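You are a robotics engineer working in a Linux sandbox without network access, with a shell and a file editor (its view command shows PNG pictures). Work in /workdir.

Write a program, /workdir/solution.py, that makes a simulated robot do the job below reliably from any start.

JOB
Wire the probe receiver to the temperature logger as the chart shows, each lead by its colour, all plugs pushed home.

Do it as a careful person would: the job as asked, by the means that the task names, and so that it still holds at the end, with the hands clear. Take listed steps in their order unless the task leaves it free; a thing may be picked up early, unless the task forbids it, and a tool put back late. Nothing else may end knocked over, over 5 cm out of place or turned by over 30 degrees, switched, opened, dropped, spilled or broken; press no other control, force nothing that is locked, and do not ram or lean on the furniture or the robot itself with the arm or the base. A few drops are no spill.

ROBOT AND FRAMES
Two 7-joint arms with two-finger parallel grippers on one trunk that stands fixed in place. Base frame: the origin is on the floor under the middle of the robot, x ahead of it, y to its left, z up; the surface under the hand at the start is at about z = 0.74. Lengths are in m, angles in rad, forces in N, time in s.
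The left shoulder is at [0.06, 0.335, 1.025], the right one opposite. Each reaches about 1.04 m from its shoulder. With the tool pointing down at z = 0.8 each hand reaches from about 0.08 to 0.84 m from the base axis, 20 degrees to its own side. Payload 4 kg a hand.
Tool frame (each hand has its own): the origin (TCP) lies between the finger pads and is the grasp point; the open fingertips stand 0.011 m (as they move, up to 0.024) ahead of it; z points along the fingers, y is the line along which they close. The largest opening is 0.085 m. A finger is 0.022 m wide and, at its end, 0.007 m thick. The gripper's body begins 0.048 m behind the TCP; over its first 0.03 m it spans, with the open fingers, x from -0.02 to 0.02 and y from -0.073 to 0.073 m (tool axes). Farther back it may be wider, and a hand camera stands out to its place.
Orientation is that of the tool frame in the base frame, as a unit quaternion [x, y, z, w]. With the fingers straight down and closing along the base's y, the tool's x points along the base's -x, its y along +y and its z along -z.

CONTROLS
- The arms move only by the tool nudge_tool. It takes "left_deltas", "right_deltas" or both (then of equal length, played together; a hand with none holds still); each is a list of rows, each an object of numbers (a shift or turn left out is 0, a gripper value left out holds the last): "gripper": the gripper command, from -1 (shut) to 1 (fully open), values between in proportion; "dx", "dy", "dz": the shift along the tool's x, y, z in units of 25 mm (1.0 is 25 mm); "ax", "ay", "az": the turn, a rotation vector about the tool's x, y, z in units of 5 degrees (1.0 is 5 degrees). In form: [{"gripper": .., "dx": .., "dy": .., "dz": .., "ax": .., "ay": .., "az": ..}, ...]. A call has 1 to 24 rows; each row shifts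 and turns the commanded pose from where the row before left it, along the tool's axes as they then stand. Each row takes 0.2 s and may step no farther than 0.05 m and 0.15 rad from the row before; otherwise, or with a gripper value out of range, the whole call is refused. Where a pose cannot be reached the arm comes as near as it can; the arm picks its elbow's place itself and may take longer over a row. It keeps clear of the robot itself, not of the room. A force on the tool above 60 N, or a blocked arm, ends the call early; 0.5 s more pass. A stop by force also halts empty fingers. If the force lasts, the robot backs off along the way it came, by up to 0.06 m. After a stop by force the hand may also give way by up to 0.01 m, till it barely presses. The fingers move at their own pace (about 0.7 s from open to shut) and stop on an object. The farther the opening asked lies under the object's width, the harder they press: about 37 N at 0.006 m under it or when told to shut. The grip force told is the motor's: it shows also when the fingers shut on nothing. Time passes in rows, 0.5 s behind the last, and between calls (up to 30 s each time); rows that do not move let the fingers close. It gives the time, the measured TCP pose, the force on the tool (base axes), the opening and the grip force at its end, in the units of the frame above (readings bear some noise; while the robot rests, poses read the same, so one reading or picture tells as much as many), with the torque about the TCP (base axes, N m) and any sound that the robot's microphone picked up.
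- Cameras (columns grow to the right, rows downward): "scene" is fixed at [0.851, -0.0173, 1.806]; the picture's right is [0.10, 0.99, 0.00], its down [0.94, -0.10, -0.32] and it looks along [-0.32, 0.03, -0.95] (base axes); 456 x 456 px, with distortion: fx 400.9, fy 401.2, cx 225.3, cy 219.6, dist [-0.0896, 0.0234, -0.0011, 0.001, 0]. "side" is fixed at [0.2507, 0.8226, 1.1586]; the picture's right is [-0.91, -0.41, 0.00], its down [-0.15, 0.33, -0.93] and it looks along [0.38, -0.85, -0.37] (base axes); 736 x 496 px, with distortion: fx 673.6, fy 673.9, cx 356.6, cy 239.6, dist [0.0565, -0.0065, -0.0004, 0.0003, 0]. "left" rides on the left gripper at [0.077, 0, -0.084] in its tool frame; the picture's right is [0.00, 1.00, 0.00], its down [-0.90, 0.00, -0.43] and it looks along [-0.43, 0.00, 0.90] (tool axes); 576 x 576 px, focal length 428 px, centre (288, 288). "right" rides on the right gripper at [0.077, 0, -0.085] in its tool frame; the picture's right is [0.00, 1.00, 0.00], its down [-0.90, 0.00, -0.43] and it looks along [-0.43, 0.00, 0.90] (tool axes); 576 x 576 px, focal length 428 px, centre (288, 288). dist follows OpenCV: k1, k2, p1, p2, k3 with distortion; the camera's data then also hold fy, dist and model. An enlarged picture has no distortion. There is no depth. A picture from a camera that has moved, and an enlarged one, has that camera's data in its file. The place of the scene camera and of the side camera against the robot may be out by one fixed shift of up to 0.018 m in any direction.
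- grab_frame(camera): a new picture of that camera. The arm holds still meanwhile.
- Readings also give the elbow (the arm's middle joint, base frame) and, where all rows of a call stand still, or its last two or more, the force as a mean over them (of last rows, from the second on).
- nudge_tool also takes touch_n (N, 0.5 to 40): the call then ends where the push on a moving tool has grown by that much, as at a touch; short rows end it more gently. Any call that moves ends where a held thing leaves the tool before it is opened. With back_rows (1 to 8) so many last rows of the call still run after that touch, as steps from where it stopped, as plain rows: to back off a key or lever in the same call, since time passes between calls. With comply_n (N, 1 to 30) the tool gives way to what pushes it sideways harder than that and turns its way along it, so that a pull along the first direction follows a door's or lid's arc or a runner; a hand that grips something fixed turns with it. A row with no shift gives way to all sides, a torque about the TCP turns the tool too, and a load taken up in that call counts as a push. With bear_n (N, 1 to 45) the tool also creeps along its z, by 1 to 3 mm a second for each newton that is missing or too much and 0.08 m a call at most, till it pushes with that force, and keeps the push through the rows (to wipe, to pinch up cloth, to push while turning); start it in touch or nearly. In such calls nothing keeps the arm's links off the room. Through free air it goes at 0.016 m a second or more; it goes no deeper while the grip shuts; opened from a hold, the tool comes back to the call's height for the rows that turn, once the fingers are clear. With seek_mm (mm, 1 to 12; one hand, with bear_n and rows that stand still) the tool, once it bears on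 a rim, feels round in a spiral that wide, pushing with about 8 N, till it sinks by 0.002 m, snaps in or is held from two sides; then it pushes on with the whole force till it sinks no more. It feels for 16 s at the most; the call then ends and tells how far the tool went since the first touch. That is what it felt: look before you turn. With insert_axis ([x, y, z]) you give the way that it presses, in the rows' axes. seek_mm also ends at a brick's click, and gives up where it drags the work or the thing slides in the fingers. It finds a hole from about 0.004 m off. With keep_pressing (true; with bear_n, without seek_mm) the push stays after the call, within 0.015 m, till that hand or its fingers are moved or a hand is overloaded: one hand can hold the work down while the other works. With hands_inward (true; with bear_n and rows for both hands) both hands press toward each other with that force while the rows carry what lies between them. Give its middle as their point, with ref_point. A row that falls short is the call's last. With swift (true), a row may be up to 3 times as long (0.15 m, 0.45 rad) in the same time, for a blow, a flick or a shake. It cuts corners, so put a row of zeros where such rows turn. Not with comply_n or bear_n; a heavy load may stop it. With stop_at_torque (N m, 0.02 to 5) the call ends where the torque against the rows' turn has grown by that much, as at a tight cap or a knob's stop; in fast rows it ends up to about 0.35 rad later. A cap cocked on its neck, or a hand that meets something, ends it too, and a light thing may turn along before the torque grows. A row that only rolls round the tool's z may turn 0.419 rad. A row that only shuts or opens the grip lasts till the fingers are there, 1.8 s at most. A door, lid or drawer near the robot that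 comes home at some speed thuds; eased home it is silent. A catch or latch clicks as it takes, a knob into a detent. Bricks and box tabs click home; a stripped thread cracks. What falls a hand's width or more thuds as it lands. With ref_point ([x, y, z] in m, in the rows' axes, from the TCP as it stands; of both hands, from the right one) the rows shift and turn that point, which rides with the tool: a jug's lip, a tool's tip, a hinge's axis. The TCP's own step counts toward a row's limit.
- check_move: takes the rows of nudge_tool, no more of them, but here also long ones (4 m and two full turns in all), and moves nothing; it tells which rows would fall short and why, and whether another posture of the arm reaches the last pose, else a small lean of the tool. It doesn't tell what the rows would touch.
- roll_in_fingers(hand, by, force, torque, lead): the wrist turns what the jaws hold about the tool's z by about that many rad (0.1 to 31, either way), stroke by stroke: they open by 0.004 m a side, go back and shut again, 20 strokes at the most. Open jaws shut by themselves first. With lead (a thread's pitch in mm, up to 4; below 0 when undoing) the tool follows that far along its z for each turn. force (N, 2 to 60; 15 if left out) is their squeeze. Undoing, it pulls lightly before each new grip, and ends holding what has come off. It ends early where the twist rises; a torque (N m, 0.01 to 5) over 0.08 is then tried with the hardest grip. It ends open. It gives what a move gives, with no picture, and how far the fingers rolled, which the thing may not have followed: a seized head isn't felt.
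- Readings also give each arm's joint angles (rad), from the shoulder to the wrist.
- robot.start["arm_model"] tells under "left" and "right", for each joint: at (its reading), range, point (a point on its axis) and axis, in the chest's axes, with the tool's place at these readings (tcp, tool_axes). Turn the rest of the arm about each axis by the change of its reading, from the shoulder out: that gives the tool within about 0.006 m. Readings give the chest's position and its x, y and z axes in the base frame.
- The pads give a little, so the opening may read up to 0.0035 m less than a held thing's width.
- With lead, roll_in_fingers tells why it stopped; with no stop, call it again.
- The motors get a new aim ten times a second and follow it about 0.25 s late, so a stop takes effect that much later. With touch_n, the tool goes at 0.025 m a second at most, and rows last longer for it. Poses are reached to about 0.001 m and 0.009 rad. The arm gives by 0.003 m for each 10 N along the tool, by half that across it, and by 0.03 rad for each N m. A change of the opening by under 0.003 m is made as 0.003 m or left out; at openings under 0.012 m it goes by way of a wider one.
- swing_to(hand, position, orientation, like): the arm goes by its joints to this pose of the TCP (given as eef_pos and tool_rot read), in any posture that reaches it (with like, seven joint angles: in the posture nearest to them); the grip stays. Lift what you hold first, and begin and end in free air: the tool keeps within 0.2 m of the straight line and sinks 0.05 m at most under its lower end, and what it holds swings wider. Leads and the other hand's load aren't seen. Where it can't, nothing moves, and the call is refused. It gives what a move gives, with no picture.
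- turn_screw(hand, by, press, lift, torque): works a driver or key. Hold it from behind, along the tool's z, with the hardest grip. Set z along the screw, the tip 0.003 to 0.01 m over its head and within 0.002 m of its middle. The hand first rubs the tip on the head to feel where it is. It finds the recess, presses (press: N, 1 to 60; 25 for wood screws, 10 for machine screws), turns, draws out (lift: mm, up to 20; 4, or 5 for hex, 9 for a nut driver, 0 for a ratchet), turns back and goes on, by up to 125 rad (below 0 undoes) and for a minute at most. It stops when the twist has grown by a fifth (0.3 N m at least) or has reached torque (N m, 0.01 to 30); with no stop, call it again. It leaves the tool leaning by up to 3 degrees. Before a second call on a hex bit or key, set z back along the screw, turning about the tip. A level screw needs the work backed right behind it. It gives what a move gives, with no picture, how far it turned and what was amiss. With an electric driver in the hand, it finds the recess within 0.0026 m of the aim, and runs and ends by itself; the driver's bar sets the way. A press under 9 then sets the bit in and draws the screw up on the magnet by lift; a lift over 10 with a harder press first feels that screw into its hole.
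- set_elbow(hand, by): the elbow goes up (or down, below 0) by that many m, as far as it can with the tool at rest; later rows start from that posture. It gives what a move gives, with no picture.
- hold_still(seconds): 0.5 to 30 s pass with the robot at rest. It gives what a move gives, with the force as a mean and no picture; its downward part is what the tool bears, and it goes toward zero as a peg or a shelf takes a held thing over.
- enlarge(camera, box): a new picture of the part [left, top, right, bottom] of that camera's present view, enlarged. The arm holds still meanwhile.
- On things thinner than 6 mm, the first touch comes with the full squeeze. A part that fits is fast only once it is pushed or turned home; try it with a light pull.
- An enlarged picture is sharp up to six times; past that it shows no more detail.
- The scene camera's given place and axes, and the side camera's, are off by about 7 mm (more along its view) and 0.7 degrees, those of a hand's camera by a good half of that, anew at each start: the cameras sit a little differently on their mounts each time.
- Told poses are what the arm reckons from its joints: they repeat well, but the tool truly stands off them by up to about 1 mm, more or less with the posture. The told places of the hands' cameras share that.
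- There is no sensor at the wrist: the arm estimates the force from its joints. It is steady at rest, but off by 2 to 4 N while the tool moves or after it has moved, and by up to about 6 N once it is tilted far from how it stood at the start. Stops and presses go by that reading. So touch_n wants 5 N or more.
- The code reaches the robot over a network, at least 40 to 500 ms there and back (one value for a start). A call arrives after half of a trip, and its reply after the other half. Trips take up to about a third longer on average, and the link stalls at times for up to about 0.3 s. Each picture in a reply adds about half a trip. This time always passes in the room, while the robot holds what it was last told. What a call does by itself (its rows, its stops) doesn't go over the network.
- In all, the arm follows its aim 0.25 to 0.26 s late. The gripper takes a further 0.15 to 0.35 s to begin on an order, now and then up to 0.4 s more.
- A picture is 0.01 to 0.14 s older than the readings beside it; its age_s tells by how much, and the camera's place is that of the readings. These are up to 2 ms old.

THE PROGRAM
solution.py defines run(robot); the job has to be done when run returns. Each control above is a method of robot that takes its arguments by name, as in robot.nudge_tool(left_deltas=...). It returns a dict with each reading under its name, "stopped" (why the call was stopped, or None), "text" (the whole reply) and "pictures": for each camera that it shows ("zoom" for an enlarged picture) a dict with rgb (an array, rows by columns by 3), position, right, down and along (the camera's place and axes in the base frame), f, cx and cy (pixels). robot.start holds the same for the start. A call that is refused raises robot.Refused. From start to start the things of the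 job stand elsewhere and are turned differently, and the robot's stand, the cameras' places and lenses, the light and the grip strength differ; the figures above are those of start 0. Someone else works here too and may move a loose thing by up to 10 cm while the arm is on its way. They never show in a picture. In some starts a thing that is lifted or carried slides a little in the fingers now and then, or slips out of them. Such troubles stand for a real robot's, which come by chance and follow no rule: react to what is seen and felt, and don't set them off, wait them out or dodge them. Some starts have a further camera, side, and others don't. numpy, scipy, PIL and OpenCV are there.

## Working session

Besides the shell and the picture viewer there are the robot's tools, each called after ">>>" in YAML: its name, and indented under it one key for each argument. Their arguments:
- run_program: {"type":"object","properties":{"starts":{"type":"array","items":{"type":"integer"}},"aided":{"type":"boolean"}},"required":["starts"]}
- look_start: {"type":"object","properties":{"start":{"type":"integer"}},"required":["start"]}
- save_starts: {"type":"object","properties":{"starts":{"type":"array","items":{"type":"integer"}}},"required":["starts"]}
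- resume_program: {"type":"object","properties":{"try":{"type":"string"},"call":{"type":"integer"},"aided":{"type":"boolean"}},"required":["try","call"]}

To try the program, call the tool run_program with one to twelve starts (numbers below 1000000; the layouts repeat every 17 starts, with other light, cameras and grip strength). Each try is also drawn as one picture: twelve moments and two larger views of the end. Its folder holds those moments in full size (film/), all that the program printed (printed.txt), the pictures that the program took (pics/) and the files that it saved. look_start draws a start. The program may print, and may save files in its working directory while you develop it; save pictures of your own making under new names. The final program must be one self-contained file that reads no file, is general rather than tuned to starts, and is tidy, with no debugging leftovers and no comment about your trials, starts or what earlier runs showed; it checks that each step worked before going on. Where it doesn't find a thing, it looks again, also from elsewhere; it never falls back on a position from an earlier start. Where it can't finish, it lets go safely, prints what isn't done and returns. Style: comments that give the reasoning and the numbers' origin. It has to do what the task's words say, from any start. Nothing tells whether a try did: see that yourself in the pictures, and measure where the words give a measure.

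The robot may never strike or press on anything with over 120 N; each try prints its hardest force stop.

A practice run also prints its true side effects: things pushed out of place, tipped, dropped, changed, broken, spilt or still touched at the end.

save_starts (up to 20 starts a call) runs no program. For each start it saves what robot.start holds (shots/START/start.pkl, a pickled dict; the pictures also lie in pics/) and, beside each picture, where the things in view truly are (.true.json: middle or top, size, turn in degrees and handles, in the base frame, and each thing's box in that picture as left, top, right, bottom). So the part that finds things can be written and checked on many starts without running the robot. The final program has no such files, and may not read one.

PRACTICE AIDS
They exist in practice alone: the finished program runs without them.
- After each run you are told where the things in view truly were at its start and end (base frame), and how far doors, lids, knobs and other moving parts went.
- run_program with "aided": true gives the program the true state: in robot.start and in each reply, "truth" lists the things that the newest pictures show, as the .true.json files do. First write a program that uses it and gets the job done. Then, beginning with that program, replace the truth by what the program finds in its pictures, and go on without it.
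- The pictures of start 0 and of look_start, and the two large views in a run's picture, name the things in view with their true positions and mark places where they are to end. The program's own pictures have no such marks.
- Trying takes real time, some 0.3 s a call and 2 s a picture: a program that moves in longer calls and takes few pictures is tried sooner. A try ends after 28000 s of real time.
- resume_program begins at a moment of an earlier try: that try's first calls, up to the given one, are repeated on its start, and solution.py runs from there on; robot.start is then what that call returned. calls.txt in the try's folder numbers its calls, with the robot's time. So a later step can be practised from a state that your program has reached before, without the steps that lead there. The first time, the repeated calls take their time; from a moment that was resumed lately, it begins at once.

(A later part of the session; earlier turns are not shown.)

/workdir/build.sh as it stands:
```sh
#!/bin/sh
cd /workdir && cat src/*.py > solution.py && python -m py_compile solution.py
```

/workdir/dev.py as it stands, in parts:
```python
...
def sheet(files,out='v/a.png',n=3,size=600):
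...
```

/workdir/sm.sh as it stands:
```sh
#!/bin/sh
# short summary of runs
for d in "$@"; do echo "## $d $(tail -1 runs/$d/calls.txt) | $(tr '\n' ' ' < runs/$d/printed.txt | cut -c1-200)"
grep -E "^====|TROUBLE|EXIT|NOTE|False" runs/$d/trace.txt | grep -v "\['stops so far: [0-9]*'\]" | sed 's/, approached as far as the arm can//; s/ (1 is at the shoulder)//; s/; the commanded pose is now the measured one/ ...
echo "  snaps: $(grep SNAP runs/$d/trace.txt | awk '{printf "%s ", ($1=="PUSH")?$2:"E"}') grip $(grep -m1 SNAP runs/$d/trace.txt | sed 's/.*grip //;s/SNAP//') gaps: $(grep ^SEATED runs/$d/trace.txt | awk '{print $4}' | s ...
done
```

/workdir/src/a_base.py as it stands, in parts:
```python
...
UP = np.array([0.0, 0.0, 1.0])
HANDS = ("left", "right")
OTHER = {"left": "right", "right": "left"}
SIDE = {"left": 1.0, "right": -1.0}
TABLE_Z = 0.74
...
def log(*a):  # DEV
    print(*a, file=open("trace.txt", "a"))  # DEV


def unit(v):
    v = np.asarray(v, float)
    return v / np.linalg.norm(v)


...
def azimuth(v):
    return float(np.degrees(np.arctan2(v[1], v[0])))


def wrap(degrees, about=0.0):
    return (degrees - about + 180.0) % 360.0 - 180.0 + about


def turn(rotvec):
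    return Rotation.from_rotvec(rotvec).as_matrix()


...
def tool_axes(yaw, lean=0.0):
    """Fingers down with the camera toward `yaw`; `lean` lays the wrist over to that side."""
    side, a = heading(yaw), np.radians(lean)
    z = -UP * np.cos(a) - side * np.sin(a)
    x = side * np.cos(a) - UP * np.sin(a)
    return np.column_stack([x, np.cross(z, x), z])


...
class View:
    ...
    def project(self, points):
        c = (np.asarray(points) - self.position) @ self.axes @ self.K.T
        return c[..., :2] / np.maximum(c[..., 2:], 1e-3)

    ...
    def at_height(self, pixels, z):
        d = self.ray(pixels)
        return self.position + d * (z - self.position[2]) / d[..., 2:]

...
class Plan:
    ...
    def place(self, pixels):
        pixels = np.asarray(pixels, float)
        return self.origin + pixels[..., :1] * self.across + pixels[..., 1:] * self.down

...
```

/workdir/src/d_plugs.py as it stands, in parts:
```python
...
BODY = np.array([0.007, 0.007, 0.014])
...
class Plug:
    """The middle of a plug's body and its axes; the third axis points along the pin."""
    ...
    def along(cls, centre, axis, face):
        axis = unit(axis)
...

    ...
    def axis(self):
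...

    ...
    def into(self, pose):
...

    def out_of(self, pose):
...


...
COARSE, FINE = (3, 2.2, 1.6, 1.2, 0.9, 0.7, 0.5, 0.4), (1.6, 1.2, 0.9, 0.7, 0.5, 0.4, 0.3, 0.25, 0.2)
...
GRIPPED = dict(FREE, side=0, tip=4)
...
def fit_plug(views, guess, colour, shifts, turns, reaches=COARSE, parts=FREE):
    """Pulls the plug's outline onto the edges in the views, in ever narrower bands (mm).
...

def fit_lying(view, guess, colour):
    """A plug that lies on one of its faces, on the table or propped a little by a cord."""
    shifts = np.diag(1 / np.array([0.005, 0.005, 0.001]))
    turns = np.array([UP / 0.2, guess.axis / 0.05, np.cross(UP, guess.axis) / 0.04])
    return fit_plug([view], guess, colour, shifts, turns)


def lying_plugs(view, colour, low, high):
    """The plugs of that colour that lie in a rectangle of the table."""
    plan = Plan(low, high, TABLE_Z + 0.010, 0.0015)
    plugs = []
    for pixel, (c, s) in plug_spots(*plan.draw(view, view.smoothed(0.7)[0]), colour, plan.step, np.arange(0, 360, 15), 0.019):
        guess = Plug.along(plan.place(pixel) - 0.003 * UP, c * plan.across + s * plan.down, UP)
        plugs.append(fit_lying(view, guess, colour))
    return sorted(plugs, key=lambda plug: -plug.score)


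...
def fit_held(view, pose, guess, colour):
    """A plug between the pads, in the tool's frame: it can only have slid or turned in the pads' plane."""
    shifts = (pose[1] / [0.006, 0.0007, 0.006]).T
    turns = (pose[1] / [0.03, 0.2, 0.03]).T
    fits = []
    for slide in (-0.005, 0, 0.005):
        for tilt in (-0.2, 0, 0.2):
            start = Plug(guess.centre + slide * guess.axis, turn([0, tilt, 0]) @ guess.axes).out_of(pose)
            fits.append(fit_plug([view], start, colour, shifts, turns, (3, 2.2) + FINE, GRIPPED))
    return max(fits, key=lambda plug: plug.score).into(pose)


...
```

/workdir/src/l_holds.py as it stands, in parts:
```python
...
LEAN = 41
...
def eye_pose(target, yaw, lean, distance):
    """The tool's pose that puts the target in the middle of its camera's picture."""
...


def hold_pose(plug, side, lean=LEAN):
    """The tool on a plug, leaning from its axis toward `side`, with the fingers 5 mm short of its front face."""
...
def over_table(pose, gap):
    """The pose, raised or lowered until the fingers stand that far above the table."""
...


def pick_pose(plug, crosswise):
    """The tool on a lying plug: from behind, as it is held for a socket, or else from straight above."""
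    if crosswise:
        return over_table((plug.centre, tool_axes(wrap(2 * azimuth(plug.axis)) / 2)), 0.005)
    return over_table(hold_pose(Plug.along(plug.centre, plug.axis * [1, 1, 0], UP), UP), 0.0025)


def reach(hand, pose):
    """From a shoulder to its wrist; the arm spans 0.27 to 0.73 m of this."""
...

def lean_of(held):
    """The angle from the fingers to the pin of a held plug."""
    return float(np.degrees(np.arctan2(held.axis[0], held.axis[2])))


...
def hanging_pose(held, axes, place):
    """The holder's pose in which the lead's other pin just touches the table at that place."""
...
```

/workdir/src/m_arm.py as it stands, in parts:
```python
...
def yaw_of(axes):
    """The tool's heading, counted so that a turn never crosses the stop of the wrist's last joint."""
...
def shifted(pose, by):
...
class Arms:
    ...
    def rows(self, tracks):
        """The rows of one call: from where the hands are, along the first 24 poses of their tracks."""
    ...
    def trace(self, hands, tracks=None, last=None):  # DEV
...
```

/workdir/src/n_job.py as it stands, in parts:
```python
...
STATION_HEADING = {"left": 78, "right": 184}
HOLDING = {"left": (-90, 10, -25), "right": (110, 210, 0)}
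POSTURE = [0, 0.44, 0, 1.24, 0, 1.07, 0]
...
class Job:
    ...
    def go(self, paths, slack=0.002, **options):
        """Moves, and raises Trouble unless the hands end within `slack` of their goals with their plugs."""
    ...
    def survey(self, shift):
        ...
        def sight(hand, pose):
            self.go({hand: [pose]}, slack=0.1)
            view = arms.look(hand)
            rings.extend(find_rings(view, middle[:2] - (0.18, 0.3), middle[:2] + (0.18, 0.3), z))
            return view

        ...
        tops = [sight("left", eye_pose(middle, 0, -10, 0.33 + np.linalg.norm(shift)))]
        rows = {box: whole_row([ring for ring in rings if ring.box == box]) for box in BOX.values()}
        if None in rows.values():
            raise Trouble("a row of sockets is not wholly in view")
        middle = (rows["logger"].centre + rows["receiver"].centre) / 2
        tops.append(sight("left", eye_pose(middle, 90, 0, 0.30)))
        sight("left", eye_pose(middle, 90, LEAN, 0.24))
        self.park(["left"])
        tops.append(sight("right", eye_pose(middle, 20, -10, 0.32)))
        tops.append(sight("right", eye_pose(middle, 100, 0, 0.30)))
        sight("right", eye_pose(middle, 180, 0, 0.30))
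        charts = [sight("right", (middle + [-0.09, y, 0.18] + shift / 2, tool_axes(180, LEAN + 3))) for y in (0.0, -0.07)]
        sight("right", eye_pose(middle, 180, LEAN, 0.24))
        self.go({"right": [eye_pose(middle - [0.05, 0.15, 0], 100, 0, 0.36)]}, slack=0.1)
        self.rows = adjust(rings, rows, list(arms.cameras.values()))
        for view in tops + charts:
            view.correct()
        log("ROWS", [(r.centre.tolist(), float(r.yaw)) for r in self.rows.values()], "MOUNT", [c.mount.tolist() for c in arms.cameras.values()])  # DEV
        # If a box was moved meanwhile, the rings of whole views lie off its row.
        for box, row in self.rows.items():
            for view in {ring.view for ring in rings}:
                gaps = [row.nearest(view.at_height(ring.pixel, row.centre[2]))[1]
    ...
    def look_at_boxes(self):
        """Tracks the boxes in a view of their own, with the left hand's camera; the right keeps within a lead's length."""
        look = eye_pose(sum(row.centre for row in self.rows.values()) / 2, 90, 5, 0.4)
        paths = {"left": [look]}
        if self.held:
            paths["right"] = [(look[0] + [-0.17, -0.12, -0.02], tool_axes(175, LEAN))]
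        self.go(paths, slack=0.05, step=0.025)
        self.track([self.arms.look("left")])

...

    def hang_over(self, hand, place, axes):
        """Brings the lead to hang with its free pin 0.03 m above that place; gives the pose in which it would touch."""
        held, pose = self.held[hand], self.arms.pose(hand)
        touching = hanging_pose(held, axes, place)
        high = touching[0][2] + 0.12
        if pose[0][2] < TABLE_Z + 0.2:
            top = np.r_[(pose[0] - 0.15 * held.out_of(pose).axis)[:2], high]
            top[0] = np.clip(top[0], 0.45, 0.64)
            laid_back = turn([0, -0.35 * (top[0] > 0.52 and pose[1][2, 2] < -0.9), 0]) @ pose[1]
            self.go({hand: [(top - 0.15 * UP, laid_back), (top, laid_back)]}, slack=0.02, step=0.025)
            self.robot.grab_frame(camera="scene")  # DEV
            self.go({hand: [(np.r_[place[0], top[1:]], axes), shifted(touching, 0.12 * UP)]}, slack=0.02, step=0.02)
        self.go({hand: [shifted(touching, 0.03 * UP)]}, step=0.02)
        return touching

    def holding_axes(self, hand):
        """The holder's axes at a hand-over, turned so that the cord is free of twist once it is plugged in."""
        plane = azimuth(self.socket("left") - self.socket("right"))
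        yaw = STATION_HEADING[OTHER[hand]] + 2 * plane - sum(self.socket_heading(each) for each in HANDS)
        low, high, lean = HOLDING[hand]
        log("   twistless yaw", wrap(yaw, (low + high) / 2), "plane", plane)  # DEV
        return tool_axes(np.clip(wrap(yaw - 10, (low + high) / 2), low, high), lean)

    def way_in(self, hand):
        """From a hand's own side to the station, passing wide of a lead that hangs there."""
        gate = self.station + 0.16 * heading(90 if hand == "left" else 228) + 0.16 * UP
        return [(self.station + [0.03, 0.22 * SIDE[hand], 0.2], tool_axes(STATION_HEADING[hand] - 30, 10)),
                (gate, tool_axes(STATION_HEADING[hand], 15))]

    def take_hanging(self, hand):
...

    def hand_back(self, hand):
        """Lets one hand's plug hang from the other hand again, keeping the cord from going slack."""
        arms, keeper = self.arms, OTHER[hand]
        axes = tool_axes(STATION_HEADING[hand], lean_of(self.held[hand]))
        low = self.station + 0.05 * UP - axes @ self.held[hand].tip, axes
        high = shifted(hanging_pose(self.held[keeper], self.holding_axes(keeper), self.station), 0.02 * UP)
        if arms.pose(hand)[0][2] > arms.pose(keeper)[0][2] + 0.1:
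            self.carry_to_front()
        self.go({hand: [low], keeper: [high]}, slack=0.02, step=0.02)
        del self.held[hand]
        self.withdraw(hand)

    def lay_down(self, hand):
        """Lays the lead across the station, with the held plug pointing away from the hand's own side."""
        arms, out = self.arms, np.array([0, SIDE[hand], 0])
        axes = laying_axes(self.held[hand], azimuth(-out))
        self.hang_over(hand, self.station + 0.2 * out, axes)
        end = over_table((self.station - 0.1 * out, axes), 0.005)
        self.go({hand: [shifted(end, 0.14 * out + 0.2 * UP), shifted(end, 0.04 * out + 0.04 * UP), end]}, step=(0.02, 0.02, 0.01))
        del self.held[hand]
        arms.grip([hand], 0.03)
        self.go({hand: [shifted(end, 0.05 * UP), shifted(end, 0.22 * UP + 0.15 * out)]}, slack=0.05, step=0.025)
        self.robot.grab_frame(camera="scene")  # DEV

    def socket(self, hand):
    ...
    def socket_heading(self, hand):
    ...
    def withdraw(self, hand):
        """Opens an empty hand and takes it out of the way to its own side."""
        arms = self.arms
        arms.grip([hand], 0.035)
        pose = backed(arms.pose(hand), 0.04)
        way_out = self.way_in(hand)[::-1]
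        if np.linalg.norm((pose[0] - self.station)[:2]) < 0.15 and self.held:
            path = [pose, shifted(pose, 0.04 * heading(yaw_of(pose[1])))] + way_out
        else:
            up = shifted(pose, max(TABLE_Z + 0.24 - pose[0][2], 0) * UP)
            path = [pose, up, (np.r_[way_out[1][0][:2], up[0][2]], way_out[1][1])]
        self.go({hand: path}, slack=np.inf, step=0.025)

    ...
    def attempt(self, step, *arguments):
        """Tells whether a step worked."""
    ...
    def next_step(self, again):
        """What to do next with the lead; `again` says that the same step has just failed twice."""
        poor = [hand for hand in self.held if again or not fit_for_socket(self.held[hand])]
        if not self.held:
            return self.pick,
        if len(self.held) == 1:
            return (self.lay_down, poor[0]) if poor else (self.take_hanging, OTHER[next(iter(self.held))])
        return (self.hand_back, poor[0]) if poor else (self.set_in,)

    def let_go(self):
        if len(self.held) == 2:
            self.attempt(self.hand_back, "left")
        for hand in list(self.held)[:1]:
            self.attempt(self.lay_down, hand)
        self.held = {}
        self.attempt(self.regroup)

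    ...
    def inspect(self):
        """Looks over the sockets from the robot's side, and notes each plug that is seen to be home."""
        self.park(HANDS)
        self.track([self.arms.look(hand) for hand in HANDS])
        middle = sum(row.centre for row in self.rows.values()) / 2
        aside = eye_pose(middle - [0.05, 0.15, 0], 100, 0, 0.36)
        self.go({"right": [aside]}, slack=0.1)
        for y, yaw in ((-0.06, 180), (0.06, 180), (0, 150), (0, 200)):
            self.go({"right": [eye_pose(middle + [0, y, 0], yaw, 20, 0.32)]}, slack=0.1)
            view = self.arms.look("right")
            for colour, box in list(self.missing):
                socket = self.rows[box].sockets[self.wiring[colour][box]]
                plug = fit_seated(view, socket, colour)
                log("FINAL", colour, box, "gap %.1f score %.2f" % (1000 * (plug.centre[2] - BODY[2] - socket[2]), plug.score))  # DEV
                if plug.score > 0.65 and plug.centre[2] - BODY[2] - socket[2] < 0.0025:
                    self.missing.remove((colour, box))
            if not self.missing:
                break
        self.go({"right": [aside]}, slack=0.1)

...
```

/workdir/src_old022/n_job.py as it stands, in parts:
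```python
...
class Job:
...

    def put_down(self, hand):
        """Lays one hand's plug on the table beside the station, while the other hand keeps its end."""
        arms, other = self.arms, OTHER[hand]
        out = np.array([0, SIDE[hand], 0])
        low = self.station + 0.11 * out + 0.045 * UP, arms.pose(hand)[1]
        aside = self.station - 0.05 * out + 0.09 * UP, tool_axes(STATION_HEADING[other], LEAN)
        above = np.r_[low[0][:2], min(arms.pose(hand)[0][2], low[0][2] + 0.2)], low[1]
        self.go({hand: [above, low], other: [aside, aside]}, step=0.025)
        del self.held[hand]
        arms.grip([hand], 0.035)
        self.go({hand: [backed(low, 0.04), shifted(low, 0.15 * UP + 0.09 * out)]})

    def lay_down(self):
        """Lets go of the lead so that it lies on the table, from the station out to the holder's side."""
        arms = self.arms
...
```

View /workdir/v/a.png

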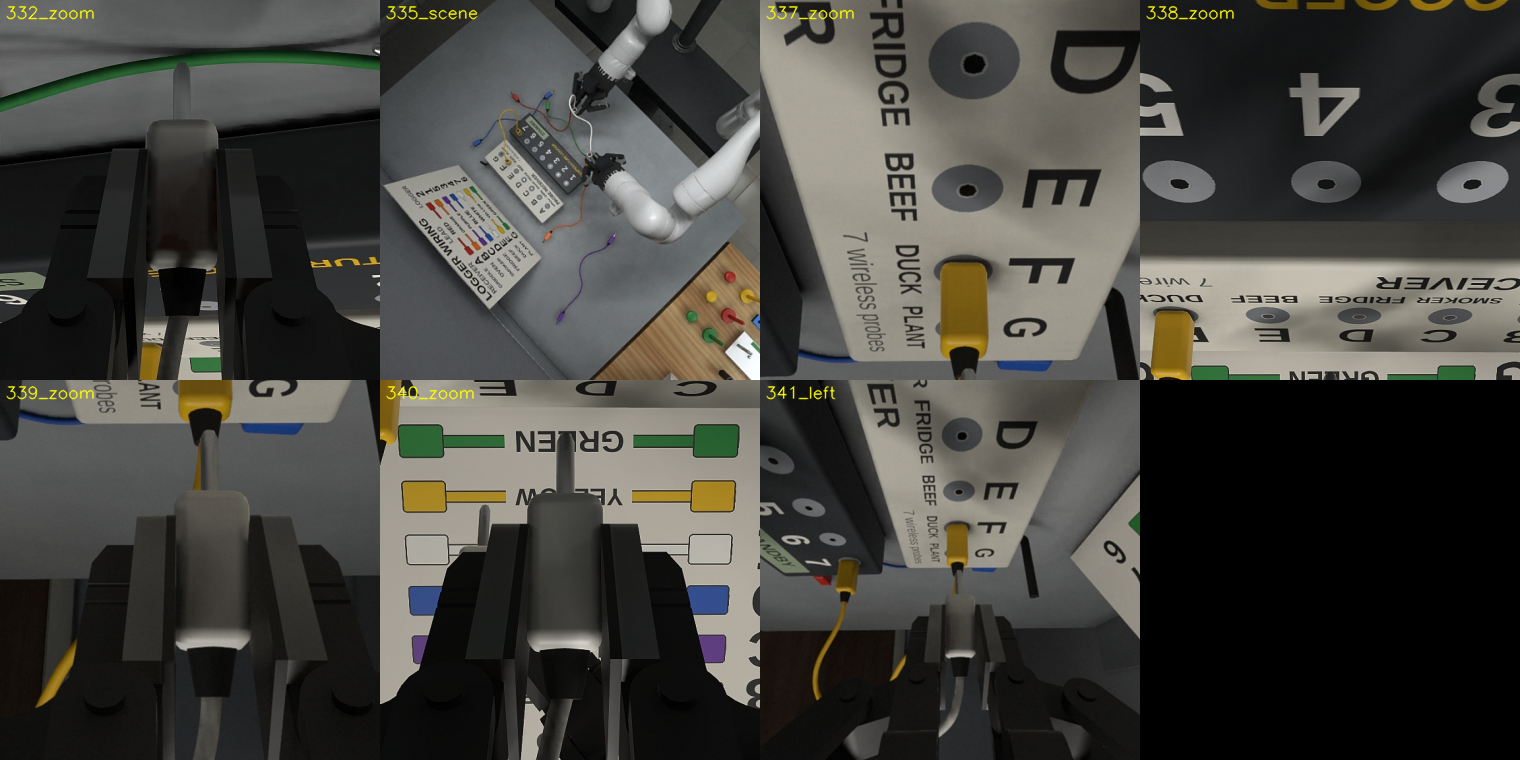

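```bash
cd /workdir && cat > ed.py <<'E'
class F:
    def __init__(s,name): s.p='src/'+name; s.t=open(s.p).read()
    def sub(s,a,b,new):
        i=s.t.index(a);j=s.t.index(b,i);s.t=s.t[:i]+new+s.t[j:]
    def rep(s,a,b):
        assert a in s.t,a
        s.t=s.t.replace(a,b)
    def __enter__(s): return s
    def __exit__(s,e,*a):
        if e is None: open(s.p,'w').write(s.t)
E
python - <<'E'
from ed import F
with F('d_plugs.py') as f:
    f.sub('def fit_lying(','def lying_plugs(','''def fit_lying(view, guess, colour):
    """A plug that lies on a face, or that its cord props up: at 20 degrees the pin touches the table."""
    level, fits = unit(guess.axis * [1, 1, 0]), []
    shifts = np.diag(1 / np.array([0.005, 0.005, 0.001]))
    for tilt in np.radians([0, 10, 20]):
        z = TABLE_Z + BODY[0] * np.cos(tilt) + BODY[2] * np.sin(tilt)
        start = Plug.along(view.at_height(view.project(guess.centre), z), level * np.cos(tilt) - UP * np.sin(tilt), UP)
        turns = np.array([UP / 0.2, start.axis / 0.08, np.cross(UP, level) / 0.05])
        fits.append(fit_plug([view], start, colour, shifts, turns))
    return max(fits, key=lambda plug: plug.score + 0.1 * plug.axis[2])


''')
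    f.rep('''            fits.append(fit_plug([view], start, colour, shifts, turns, (3, 2.2) + FINE, GRIPPED))
    return max(fits, key=lambda plug: plug.score).into(pose)''','''            fits.append(fit_plug([view], start, colour, shifts, turns, (3, 2.2) + FINE, GRIPPED).into(pose))
    # Print behind the plug can mimic its edges, so a fit that has turned far has to be clearly the better one.
    return max(fits, key=lambda plug: plug.score - 0.25 * np.linalg.norm(plug.axis - guess.axis))''')
with F('l_holds.py') as f:
    f.rep('''    return over_table(hold_pose(Plug.along(plug.centre, plug.axis * [1, 1, 0], UP), UP), 0.0025)''',
'''    pose = hold_pose(Plug.along(plug.centre, plug.axis, UP), UP)
    return max(pose, over_table(pose, 0.0025), key=lambda pose: pose[0][2])''')
    f.rep('''def lean_of(''','''def within_reach(hand, pose):
    """The pose, drawn toward the shoulder if the arm would be nearly straight in it."""
    arm = reach(hand, pose)
    return shifted(pose, -unit(arm) * max(np.linalg.norm(arm) - 0.7, 0))


def lean_of(''')
with F('n_job.py') as f:
    f.rep('HOLDING = {"left": (-90, 10, -25), "right": (110, 210, 0)}','HOLDING = {"left": (-100, 10, -10), "right": (110, 210, 0)}')
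    f.rep('self.go({hand: [pose]}, slack=0.1)\n            view','self.go({hand: [within_reach(hand, pose)]}, slack=0.1)\n            view')
    f.rep('eye_pose(middle, 20, -10, 0.32)','eye_pose(middle, 20, -20, 0.32)')
    f.rep('sight("right", eye_pose(middle, 100, 0, 0.30))','sight("right", eye_pose(middle, 100, -8, 0.30))')
    f.rep('''self.go({"right": [eye_pose(middle - [0.05, 0.15, 0], 100, 0, 0.36)]}, slack=0.1)''','''self.go({"right": [within_reach("right", eye_pose(middle - [0.05, 0.15, 0], 100, 0, 0.36))]}, slack=0.1)''')
    f.rep('look = eye_pose(sum(row.centre for row in self.rows.values()) / 2, 90, 5, 0.4)','look = within_reach("left", eye_pose(sum(row.centre for row in self.rows.values()) / 2, 90, 5, 0.4))')
    f.sub('    def hang_over(','    def way_in(','''    def hang_over(self, hand, place, axes):
        """Brings the lead to hang with its free pin 0.03 m above that place; gives the pose in which it would touch."""
        held, (position, now) = self.held[hand], self.arms.pose(hand)
        touching = hanging_pose(held, axes, place)
        high = touching[0][2] + 0.09
        if position[2] < TABLE_Z + 0.2 and np.linalg.norm((position - place)[:2]) > 0.12:
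            x, y, _ = position - 0.17 * held.out_of((position, now)).axis
            x, y = np.clip(x, 0.52, 0.8), SIDE[hand] * max(SIDE[hand] * y, 0.2)
            top = within_reach(hand, (np.array([x, y, high]), turn([0, -2.7 * max(x - 0.58, 0), 0]) @ tool_axes(yaw_of(now))))
            self.go({hand: [shifted(top, -0.15 * UP), top]}, slack=0.02, step=0.025)
            self.robot.grab_frame(camera="scene")  # DEV
            corner = np.array([place[0] + 0.04, SIDE[hand] * max(0.22, SIDE[hand] * place[1]), high])
            self.go({hand: [(corner, axes), shifted(touching, 0.09 * UP)]}, slack=0.02, step=0.02)
        elif position[2] < TABLE_Z + 0.2:
            self.go({hand: [(touching[0] - 0.06 * UP, tool_axes(yaw_of(now)))]}, slack=0.02, step=0.02)
        self.go({hand: [shifted(touching, 0.03 * UP)]}, slack=0.01, step=0.02)
        return touching

    def holding_axes(self, hand):
        """The holder's axes at a hand-over, turned so that the cord is free of twist once it is plugged in."""
        if abs(lean_of(self.held[hand])) > 70:
            return tool_axes(40 * SIDE[hand] * np.sign(self.held[hand].axis[0]))
        plane = azimuth(self.socket("left") - self.socket("right"))
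        yaw = STATION_HEADING[OTHER[hand]] + 2 * plane - sum(self.socket_heading(each) for each in HANDS)
        low, high, lean = HOLDING[hand]
        log("   twistless yaw", wrap(yaw, (low + high) / 2), "plane", plane)  # DEV
        return tool_axes(np.clip(wrap(yaw - 10, (low + high) / 2), low, high), lean)

''')
    f.sub('    def hand_back(','    def lay_down(','''    def put_down(self, hand):
        """Lets go of one plug just above the table, while the other hand keeps its end with little slack."""
        arms, keeper = self.arms, OTHER[hand]
        pose, out = arms.pose(hand), np.array([0, SIDE[hand], 0])
        if pose[0][2] > arms.pose(keeper)[0][2] - 0.15:
            low = over_table((self.station + 0.13 * out, pose[1]), 0.02)
            aside = self.station - 0.06 * out + 0.1 * UP, tool_axes(STATION_HEADING[keeper], LEAN)
            above = np.r_[low[0][:2], min(pose[0][2], low[0][2] + 0.19)], low[1]
            first = shifted(arms.pose(keeper), 0.025 * UP)[0], aside[1]
            self.go({hand: [shifted(pose, 0.03 * out), above, low], keeper: [first, aside, aside]}, slack=0.02, step=0.025)
        del self.held[hand]
        self.withdraw(hand)

''')
    f.rep('''        if np.linalg.norm((pose[0] - self.station)[:2]) < 0.15 and self.held:''','''        if self.held and arms.pose(OTHER[hand])[0][2] > pose[0][2] + 0.1 and np.linalg.norm((pose[0] - self.station)[:2]) < 0.15:''')
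    f.rep('''            path = [pose, up, (np.r_[way_out[1][0][:2], up[0][2]], way_out[1][1])]''','''            path = [pose, shifted(up, [0, 0.05 * SIDE[hand], 0]), (np.r_[way_out[1][0][:2], up[0][2]], way_out[1][1])]''')
    f.rep('''            return (self.lay_down, poor[0]) if poor else (self.take_hanging, OTHER[next(iter(self.held))])
        return (self.hand_back, poor[0])''','''            return (self.lay_down, poor[0]) if again else (self.take_hanging, OTHER[next(iter(self.held))])
        return (self.put_down, poor[0])''')
    f.rep('self.attempt(self.hand_back, "left")','self.attempt(self.put_down, "left")')
    f.rep('''    def let_go(self):
        if len(self.held) == 2:
            self.attempt(self.put_down, "left")
        for hand in list(self.held)[:1]:
            self.attempt(self.lay_down, hand)
''','''    def let_go(self):
        if len(self.held) == 2:
            self.attempt(self.put_down, "left")
        if len(self.held) == 1:
            self.attempt(self.lay_down, *self.held)
''')
    f.rep('''self.go({"right": [eye_pose(middle + [0, y, 0], yaw, 20, 0.32)]}, slack=0.1)''','''self.go({"right": [within_reach("right", eye_pose(middle + [0, y, 0], yaw, 20, 0.32))]}, slack=0.1)''')
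    f.rep('aside = eye_pose(middle - [0.05, 0.15, 0], 100, 0, 0.36)','aside = within_reach("right", eye_pose(middle - [0.05, 0.15, 0], 100, 0, 0.36))')
E
./build.sh; cat >> sm.sh <<'E'
for d in "$@"; do python - "$d" <<'P'
import sys,re,numpy as np
t=open(f'runs/{sys.argv[1]}/trace.txt').read()
out=[]
for h in('left','right'):
    q=np.array([m.split() for m in re.findall(r'^   t \S+ %s .* q \[([^\]]*)\]'%h,t,re.M)],float)
    out.append(' '.join('%.1f'%v for v in abs(q[:,[0,2,4,6]]).max(0))+' q2min %.2f'%q[:,1].min())
print(sys.argv[1],'|q1357|',' / '.join(out),'steps',''.join(s[0].upper() if s[:2]=='pi' else s[0] for s in re.findall(r'^STEP \S+ (\S+)',t,re.M)))
P
done
E
```

```text
(no output)
```

>>> run_program:
  starts: [0,105,9,103,106,15]

```text
start 0: the program ran to its end; ended at 803 s after 465 calls; force stops 0; side effects: none; picture: runs/024_start0/film.png
truly, at the start (base frame, m): red lead middle [0.619, -0.327, 0.742]; red plug middle [0.77, -0.341, 0.747], turned -95.0 degrees; red plug middle [0.468, -0.314, 0.747], turned -95.0 degrees; orange lead middle [0.575, 0.19, 0.742]; orange plug middle [0.726, 0.196, 0.747], turned -88.0 degrees; orange plug middle [0.423, 0.183, 0.747], turned -88.0 degrees; purple lead middle [0.725, 0.249, 0.743]; purple plug middle [0.87, 0.205, 0.747], turned -108.0 degrees; purple plug middle [0.576, 0.286, 0.747], turned -102.0 degrees; blue lead middle [0.629, -0.275, 0.742]; blue plug middle [0.778, -0.302, 0.747], turned -100.0 degrees; blue plug middle [0.479, -0.248, 0.747], turned -100.0 degrees; white lead middle [0.585, 0.363, 0.742]; white plug middle [0.728, 0.413, 0.747], turned -71.0 degrees; white plug middle [0.443, 0.312, 0.747], turned -71.0 degrees; yellow lead middle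 [0.619, 0.237, 0.743]
truly, at the end (base frame, m): red lead middle [0.596, 0.048, 0.859]; red plug middle [0.509, 0.019, 0.793], turned 107.0 degrees; red plug middle [0.631, 0.066, 0.793], turned -174.0 degrees; orange lead middle [0.532, 0.009, 0.841]; orange plug middle [0.635, 0.028, 0.793], turned 5.0 degrees; orange plug middle [0.497, 0.054, 0.793], turned -164.0 degrees; purple lead middle [0.573, -0.072, 0.866]; purple plug middle [0.64, -0.01, 0.793], turned 6.0 degrees; purple plug middle [0.543, -0.09, 0.793], turned -162.0 degrees; blue lead middle [0.604, -0.046, 0.849]; blue plug middle [0.52, -0.018, 0.794], turned 110.0 degrees; blue plug middle [0.644, -0.048, 0.793], turned 97.0 degrees; white lead middle [0.556, -0.104, 0.83]; white plug middle [0.649, -0.085, 0.793], turned 3.0 degrees; white plug middle [0.532, -0.054, 0.793], turned -163.0 degrees; yellow lead middle [0.585, -0.168, 0.865]
Not done: the blue plug is not seen home in the logger.
Not done: the orange plug is not seen home in the logger.
Not done: the purple plug is not seen home in the logger.
Not done: the red plug is not seen home in the logger.
Not done: the white plug is not seen home in the logger.
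Not done: the yellow plug is not seen home in the logger.

start 105: the program ran to its end; ended at 965 s after 520 calls; force stops 0; side effects: none; picture: runs/024_start105/film.png
truly, at the start (base frame, m): red lead middle [0.721, -0.292, 0.743]; red plug middle [0.871, -0.289, 0.747], turned -90.0 degrees; red plug middle [0.57, -0.297, 0.747], turned -89.0 degrees; orange lead middle [0.633, 0.155, 0.743]; orange plug middle [0.781, 0.173, 0.747], turned -78.0 degrees; orange plug middle [0.484, 0.112, 0.747], turned -78.0 degrees; purple lead middle [0.779, 0.349, 0.742]; purple plug middle [0.926, 0.391, 0.747], turned -77.0 degrees; purple plug middle [0.631, 0.323, 0.747], turned -77.0 degrees; blue lead middle [0.596, -0.2, 0.742]; blue plug middle [0.745, -0.224, 0.747], turned -99.0 degrees; blue plug middle [0.446, -0.177, 0.747], turned -99.0 degrees; white lead middle [0.655, 0.377, 0.742]; white plug middle [0.805, 0.388, 0.747], turned -86.0 degrees; white plug middle [0.503, 0.365, 0.747], turned -86.0 degrees; yellow lead middle [0.591, 0.3, 0.742]
truly, at the end (base frame, m): red lead middle [0.702, 0.078, 0.862]; red plug middle [0.62, 0.049, 0.793], turned 93.0 degrees; red plug middle [0.713, 0.102, 0.795], turned 178.0 degrees; orange lead middle [0.671, 0.101, 0.81]; orange plug middle [0.618, 0.086, 0.793], turned -87.0 degrees; orange plug middle [0.712, 0.063, 0.793], turned -1.0 degrees; purple lead middle [0.669, -0.056, 0.862]; purple plug middle [0.711, 0.025, 0.793], turned -2.0 degrees; purple plug middle [0.626, -0.065, 0.793], turned -89.0 degrees; blue lead middle [0.688, -0.049, 0.842]; blue plug middle [0.711, -0.013, 0.793], turned 0.0 degrees; blue plug middle [0.622, 0.011, 0.793], turned 177.0 degrees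; white lead middle [0.624, -0.068, 0.824]; white plug middle [0.71, -0.051, 0.793], turned -5.0 degrees; white plug middle [0.624, -0.027, 0.793], turned -178.0 degrees; yellow lead middle [0.664, -0.16, 0.831]
All leads are wired as the chart shows.

start 9: the program ran to its end; ended at 861 s after 510 calls; force stops 0; side effects: none; picture: runs/024_start9/film.png
truly, at the start (base frame, m): red lead middle [0.588, -0.148, 0.742]; red plug middle [0.739, -0.153, 0.747], turned -92.0 degrees; red plug middle [0.436, -0.143, 0.747], turned -92.0 degrees; orange lead middle [0.622, 0.228, 0.742]; orange plug middle [0.77, 0.22, 0.747], turned -89.0 degrees; orange plug middle [0.467, 0.217, 0.747], turned -89.0 degrees; purple lead middle [0.615, 0.392, 0.742]; purple plug middle [0.763, 0.409, 0.747], turned -78.0 degrees; purple plug middle [0.466, 0.348, 0.747], turned -78.0 degrees; blue lead middle [0.75, -0.188, 0.743]; blue plug middle [0.899, -0.204, 0.747], turned -105.0 degrees; blue plug middle [0.607, -0.124, 0.747], turned -105.0 degrees; white lead middle [0.786, 0.471, 0.742]; white plug middle [0.936, 0.493, 0.747], turned -82.0 degrees; white plug middle [0.636, 0.448, 0.747], turned -82.0 degrees; yellow lead middle [0.743, 0.334, 0.742]
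truly, at the end (base frame, m): red lead middle [0.588, -0.148, 0.742]; red plug middle [0.739, -0.153, 0.747], turned -92.0 degrees; red plug middle [0.436, -0.143, 0.747], turned -92.0 degrees; orange lead middle [0.622, 0.228, 0.742]; orange plug middle [0.77, 0.22, 0.747], turned -89.0 degrees; orange plug middle [0.467, 0.217, 0.747], turned -89.0 degrees; purple lead middle [0.615, 0.389, 0.742]; purple plug middle [0.763, 0.409, 0.747], turned -78.0 degrees; purple plug middle [0.466, 0.348, 0.747], turned -79.0 degrees; blue lead middle [0.75, -0.188, 0.743]; blue plug middle [0.899, -0.204, 0.747], turned -105.0 degrees; blue plug middle [0.607, -0.124, 0.747], turned -105.0 degrees; white lead middle [0.634, 0.016, 0.862]; white plug middle [0.715, -0.001, 0.793], turned 4.0 degrees; white plug middle [0.618, 0.061, 0.793], turned 180.0 degrees; yellow lead middle [0.643, -0.07, 0.868]
EXIT too many troubles

start 103: the program ran to its end; ended at 980 s after 498 calls; force stops 0; side effects: none; picture: runs/024_start103/film.png
truly, at the start (base frame, m): red lead middle [0.549, -0.399, 0.742]; red plug middle [0.69, -0.344, 0.747], turned -69.0 degrees; red plug middle [0.408, -0.454, 0.747], turned -69.0 degrees; orange lead middle [0.552, 0.213, 0.743]; orange plug middle [0.703, 0.211, 0.747], turned -92.0 degrees; orange plug middle [0.401, 0.214, 0.747], turned -91.0 degrees; purple lead middle [0.733, 0.252, 0.749]; purple plug middle [0.884, 0.247, 0.747], turned -92.0 degrees; purple plug middle [0.581, 0.258, 0.747], turned -92.0 degrees; blue lead middle [0.538, -0.236, 0.743]; blue plug middle [0.686, -0.271, 0.747], turned -105.0 degrees; blue plug middle [0.39, -0.202, 0.747], turned -103.0 degrees; white lead middle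 [0.75, 0.363, 0.742]; white plug middle [0.897, 0.328, 0.747], turned -103.0 degrees; white plug middle [0.602, 0.397, 0.747], turned -103.0 degrees; yellow lead middle [0.662, 0.254, 0.743]
truly, at the end (base frame, m): red lead middle [0.597, 0.048, 0.861]; red plug middle [0.513, 0.05, 0.793], turned 103.0 degrees; red plug middle [0.65, 0.062, 0.793], turned 90.0 degrees; orange lead middle [0.544, 0.027, 0.842]; orange plug middle [0.65, 0.024, 0.793], turned -1.0 degrees; orange plug middle [0.503, 0.086, 0.793], turned -170.0 degrees; purple lead middle [0.578, -0.067, 0.867]; purple plug middle [0.651, -0.014, 0.793], turned -1.0 degrees; purple plug middle [0.539, -0.062, 0.796], turned -168.0 degrees; blue lead middle [0.604, -0.052, 0.852]; blue plug middle [0.651, -0.052, 0.793], turned -3.0 degrees; blue plug middle [0.522, 0.012, 0.794], turned -167.0 degrees; white lead middle [0.554, -0.062, 0.807]; white plug middle [0.652, -0.09, 0.793], turned -4.0 degrees; white plug middle [0.53, -0.024, 0.793], turned -168.0 degrees; yellow lead middle [0.609, -0.104, 0.85]
Not done: the blue plug is not seen home in the logger.
Not done: the orange plug is not seen home in the logger.
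Not done: the purple plug is not seen home in the logger.
Not done: the red plug is not seen home in the logger.
Not done: the white plug is not seen home in the logger.

start 106: the program ran to its end; ended at 796 s after 463 calls; force stops 0; side effects: none; picture: runs/024_start106/film.png
truly, at the start (base frame, m): red lead middle [0.636, -0.282, 0.744]; red plug middle [0.782, -0.233, 0.747], turned -77.0 degrees; red plug middle [0.493, -0.338, 0.747], turned -70.0 degrees; orange lead middle [0.711, 0.291, 0.742]; orange plug middle [0.862, 0.307, 0.747], turned -84.0 degrees; orange plug middle [0.56, 0.274, 0.747], turned -84.0 degrees; purple lead middle [0.778, 0.378, 0.742]; purple plug middle [0.928, 0.354, 0.747], turned -99.0 degrees; purple plug middle [0.629, 0.402, 0.747], turned -99.0 degrees; blue lead middle [0.629, -0.172, 0.742]; blue plug middle [0.78, -0.169, 0.747], turned -89.0 degrees; blue plug middle [0.477, -0.175, 0.747], turned -89.0 degrees; white lead middle [0.697, 0.48, 0.742]; white plug middle [0.84, 0.53, 0.747], turned -71.0 degrees; white plug middle [0.554, 0.43, 0.747], turned -71.0 degrees; yellow lead middle [0.576, 0.339, 0.742]
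truly, at the end (base frame, m): red lead middle [0.705, 0.155, 0.859]; red plug middle [0.62, 0.142, 0.793], turned 2.0 degrees; red plug middle [0.722, 0.173, 0.793], turned -178.0 degrees; orange lead middle [0.711, 0.185, 0.845]; orange plug middle [0.619, 0.18, 0.793], turned -179.0 degrees; orange plug middle [0.723, 0.136, 0.794], turned 1.0 degrees; purple lead middle [0.655, 0.037, 0.867]; purple plug middle [0.724, 0.098, 0.796], turned 1.0 degrees; purple plug middle [0.624, 0.028, 0.793], turned -178.0 degrees; blue lead middle [0.695, 0.06, 0.849]; blue plug middle [0.621, 0.104, 0.793], turned 89.0 degrees; blue plug middle [0.725, 0.059, 0.793], turned 92.0 degrees; white lead middle [0.712, 0.071, 0.807]; white plug middle [0.623, 0.066, 0.793], turned -180.0 degrees; white plug middle [0.726, 0.022, 0.793], turned 1.0 degrees; yellow lead middle [0.652, -0.056, 0.866]
All leads are wired as the chart shows.

start 15: the program ran to its end; ended at 847 s after 509 calls; force stops 0; side effects: none; picture: runs/024_start15/film.png
truly, at the start (base frame, m): red lead middle [0.771, -0.289, 0.742]; red plug middle [0.923, -0.284, 0.747], turned -88.0 degrees; red plug middle [0.62, -0.294, 0.747], turned -88.0 degrees; orange lead middle [0.635, 0.141, 0.742]; orange plug middle [0.786, 0.148, 0.747], turned -87.0 degrees; orange plug middle [0.483, 0.134, 0.747], turned -87.0 degrees; purple lead middle [0.814, 0.23, 0.742]; purple plug middle [0.964, 0.21, 0.747], turned -97.0 degrees; purple plug middle [0.663, 0.249, 0.747], turned -98.0 degrees; blue lead middle [0.609, -0.224, 0.742]; blue plug middle [0.76, -0.235, 0.747], turned -95.0 degrees; blue plug middle [0.458, -0.212, 0.747], turned -95.0 degrees; white lead middle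 [0.584, 0.391, 0.742]; white plug middle [0.725, 0.448, 0.747], turned -68.0 degrees; white plug middle [0.444, 0.334, 0.747], turned -68.0 degrees; yellow lead middle [0.663, 0.216, 0.742]
truly, at the end (base frame, m): red lead middle [0.69, 0.024, 0.849]; red plug middle [0.712, 0.061, 0.794], turned -1.0 degrees; red plug middle [0.601, 0.025, 0.793], turned -96.0 degrees; orange lead middle [0.622, 0.039, 0.821]; orange plug middle [0.712, 0.023, 0.793], turned -2.0 degrees; orange plug middle [0.605, 0.063, 0.793], turned 173.0 degrees; purple lead middle [0.65, -0.022, 0.834]; purple plug middle [0.589, -0.088, 0.793], turned 174.0 degrees; purple plug middle [0.712, -0.015, 0.793], turned 87.0 degrees; blue lead middle [0.675, -0.074, 0.844]; blue plug middle [0.712, -0.053, 0.793], turned -2.0 degrees; blue plug middle [0.596, -0.012, 0.795], turned 173.0 degrees; white lead middle [0.636, -0.049, 0.818]; white plug middle [0.711, -0.091, 0.793], turned -4.0 degrees; white plug middle [0.593, -0.05, 0.793], turned 84.0 degrees; yellow lead middle [0.623, -0.164, 0.864]
All leads are wired as the chart shows.
```

```bash
cd /workdir && N=16 W=150 ./sm.sh 024_start0 024_start105 024_start9 024_start103 024_start106 024_start15 | cut -c1-200; for r in 0 103; do grep -E "^====|TRACK logger" runs/024_start$r/trace.txt | awk '/^==/{printf "%s ",$2;next}{printf "(%s %s) ",$4,$6}END{print ""}'; done; grep -h -E "^====|^SEATED" runs/024_start10[36]/trace.txt | grep -A2 purple | cut -c1-80
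```

```text
## 024_start0 465 802.8 s nudge_tool | Not done: the blue plug is not seen home in the logger. Not done: the orange plug is not seen home in the logger. Not done: the purple plug is not seen home in t
green@47 yellow@161 white@253 blue@357 purple@469 orange@566 red@679 
  snaps: 18 33 28 18 18 18 13 13 18 28 28 23 18 23  grip 36.6   gaps: -0.9 0.8  minscore 0.93 enters 17
## 024_start105 520 965.1 s nudge_tool | All leads are wired as the chart shows. 
green@50 yellow@193 white@292 
SEATED left gap 0.5 score 0.85 [ 2.1  0.1 14.5] False
SEATED right gap 0.3 score 0.95 [ 0.   0.1 14.3] False
blue@433 
   NOTE 447.6 ["stopped in row 6 (right hand): the force on the tool changed by as much as was asked; the commanded pose now lies on the row's line, a
TROUBLE 447.6 pick a move was stopped
purple@596 orange@713 red@848 
  snaps: 23 18 23 23 E E 18 18 18 18 28 23 28 13  grip 38.8   gaps: -0.8 1.3  minscore 0.85 enters 17
## 024_start9 510 861.1 s nudge_tool | EXIT too many troubles 
green@49 yellow@142 white@241 blue@340 
TROUBLE 380.9 pick no plug of the lead is to be seen
TROUBLE 420.7 pick no plug of the lead is to be seen
TROUBLE 459.3 pick no plug of the lead is to be seen
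TROUBLE 500.2 pick no plug of the lead is to be seen
TROUBLE 540.9 pick no plug of the lead is to be seen
TROUBLE 584.1 pick no plug of the lead is to be seen
TROUBLE 624.9 pick no plug of the lead is to be seen
TROUBLE 663.4 pick no plug of the lead is to be seen
TROUBLE 702.8 pick no plug of the lead is to be seen
TROUBLE 743.0 pick no plug of the lead is to be seen
TROUBLE 782.2 pick no plug of the lead is to be seen
TROUBLE 821.4 pick no plug of the lead is to be seen
TROUBLE 861.1 pick no plug of the lead is to be seen
EXIT too many troubles
  snaps: 23 13 18 23 18 13  grip 37.7   gaps: -0.9 0.3  minscore 0.87 enters 6
## 024_start103 498 979.4 s nudge_tool | Not done: the blue plug is not seen home in the logger. Not done: the orange plug is not seen home in the logger. Not done: the purple plug is not seen home in
green@51 yellow@155 white@298 blue@408 purple@557 orange@694 red@836 
  snaps: 28 18 23 18 23 18 39 13 28 39 23 23 23 23  grip 40.1   gaps: -0.9 2.4  minscore 0.90 enters 16
## 024_start106 463 796.0 s nudge_tool | All leads are wired as the chart shows. 
green@47 yellow@135 white@227 blue@358 purple@454 orange@550 red@680 
  snaps: 18 18 18 18 23 23 28 23 23 23 28 18 23 18  grip 29.6   gaps: -0.4 1.9  minscore 0.89 enters 14
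## 024_start15 509 846.5 s nudge_tool | All leads are wired as the chart shows. 
green@45 yellow@137 
SEATED right gap 7.9 score 0.97 [-0.8 -0.9 21.9] False
white@245 blue@354 purple@487 orange@610 red@706 
  snaps: 13 18 13 28 28 18 23 23 18 23 18 28 13 23  grip 30.2   gaps: -0.8 7.9  minscore 0.88 enters 16
024_start0 |q1357| 0.9 0.8 0.9 2.0 q2min 0.33 / 1.0 0.8 2.4 2.4 q2min 0.13 steps PtsPtsPtsPtsPtsPtsPts
024_start105 |q1357| 0.9 0.6 1.2 2.0 q2min 0.29 / 1.2 1.1 2.3 2.6 q2min 0.28 steps PtptsPtsPtsPPtptsPtsPtptsPts
024_start9 |q1357| 0.5 0.6 0.9 1.9 q2min 0.28 / 1.0 0.6 1.8 2.4 q2min 0.28 steps PtsPtsPtsPPPPPPPPPPPPP
024_start103 |q1357| 0.9 0.7 2.0 2.1 q2min 0.27 / 1.3 0.9 2.3 2.5 q2min 0.19 steps PtsPtptsPtsPtptsPtsPtsPts
024_start106 |q1357| 0.5 0.4 1.6 1.8 q2min 0.34 / 1.0 1.4 2.7 2.9 q2min 0.30 steps PtsPtsPtptsPtsPtsPtptsPts
024_start15 |q1357| 0.9 0.8 0.9 2.1 q2min 0.30 / 1.4 1.7 2.4 2.4 q2min 0.21 steps PtsPtsPtsPtptsPtptsPtsPtpts
green (0.25 1.0) yellow (0.25 1.5) white (0.21 1.8) (0.85 0.0) blue (0.19 1.8) (0.76 0.0) purple (0.19 1.0) (0.66 0.0) orange (0.19 1.0) (0.65 0.0) red (0.16 1.0) (0.55 1.5) (0.19 55.1) 
green (0.29 1.0) yellow (0.27 1.0) white (0.28 1.0) blue (0.24 0.0) purple (0.26 0.0) orange (0.22 1.0) (0.66 0.0) red (0.19 0.0) (0.60 1.5) (0.12 210.3) 
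===== purple 557.9
SEATED left gap -0.9 score 0.96 [-0.3 -0.8 13.1] True
SEATED right gap 2.4 score 0.98 [-0.5 -0.6 16.4] True
--
===== purple 454.6
SEATED left gap 1.9 score 0.94 [-0.2  0.  15.9] True
SEATED right gap -0.0 score 0.98 [ 0.5  0.1 14. ] True
```

```bash
cd /workdir && sed -n '/^===== red/,$p' runs/024_start0/trace.txt | grep -A12 "^SEATED right" | grep "^   t" | cut -c1-110 | head -4; python - <<'E'
from dev import *
import os
out=[]
for run in ('024_start0','024_start103'):
    fs=sorted(glob.glob(f'runs/{run}/pics/*.png'),key=lambda f:int(os.path.basename(f).split('_')[0]))
    sc=[i for i,f in enumerate(fs) if 'scene' in f]
    out+=[fs[sc[-2]],fs[sc[-1]-1],fs[sc[-1]],fs[sc[-1]+3]]
sheet(out,n=4,size=420)
E
```

```text
   t 770.9 left [0.6602 0.1791 0.9508] [-0.1 -0.3  0.6] F [0.9, -1.3, -0.2] w 0.0256 q [-0.09  0.83 -0.    1.1
   t 770.9 right [ 0.4566 -0.0087  0.9636] [-1.4  0.2  0.1] F [-0.4, -2.3, -0.6] w 0.0259 q [ 0.86  0.35 -0.17
   t 773.8 left [0.5993 0.2497 1.0208] [-0.7 -0.3  0.8] F [0.8, 0.9, -0.9] w 0.0256 q [ 0.12  0.63  0.14  1.07
   t 773.8 right [ 0.4803 -0.2197  1.0211] [0.3 0.3 1.1] F [-0.6, -1.3, 0.7] w 0.0259 q [ 0.3   0.3  -0.1   1.
```

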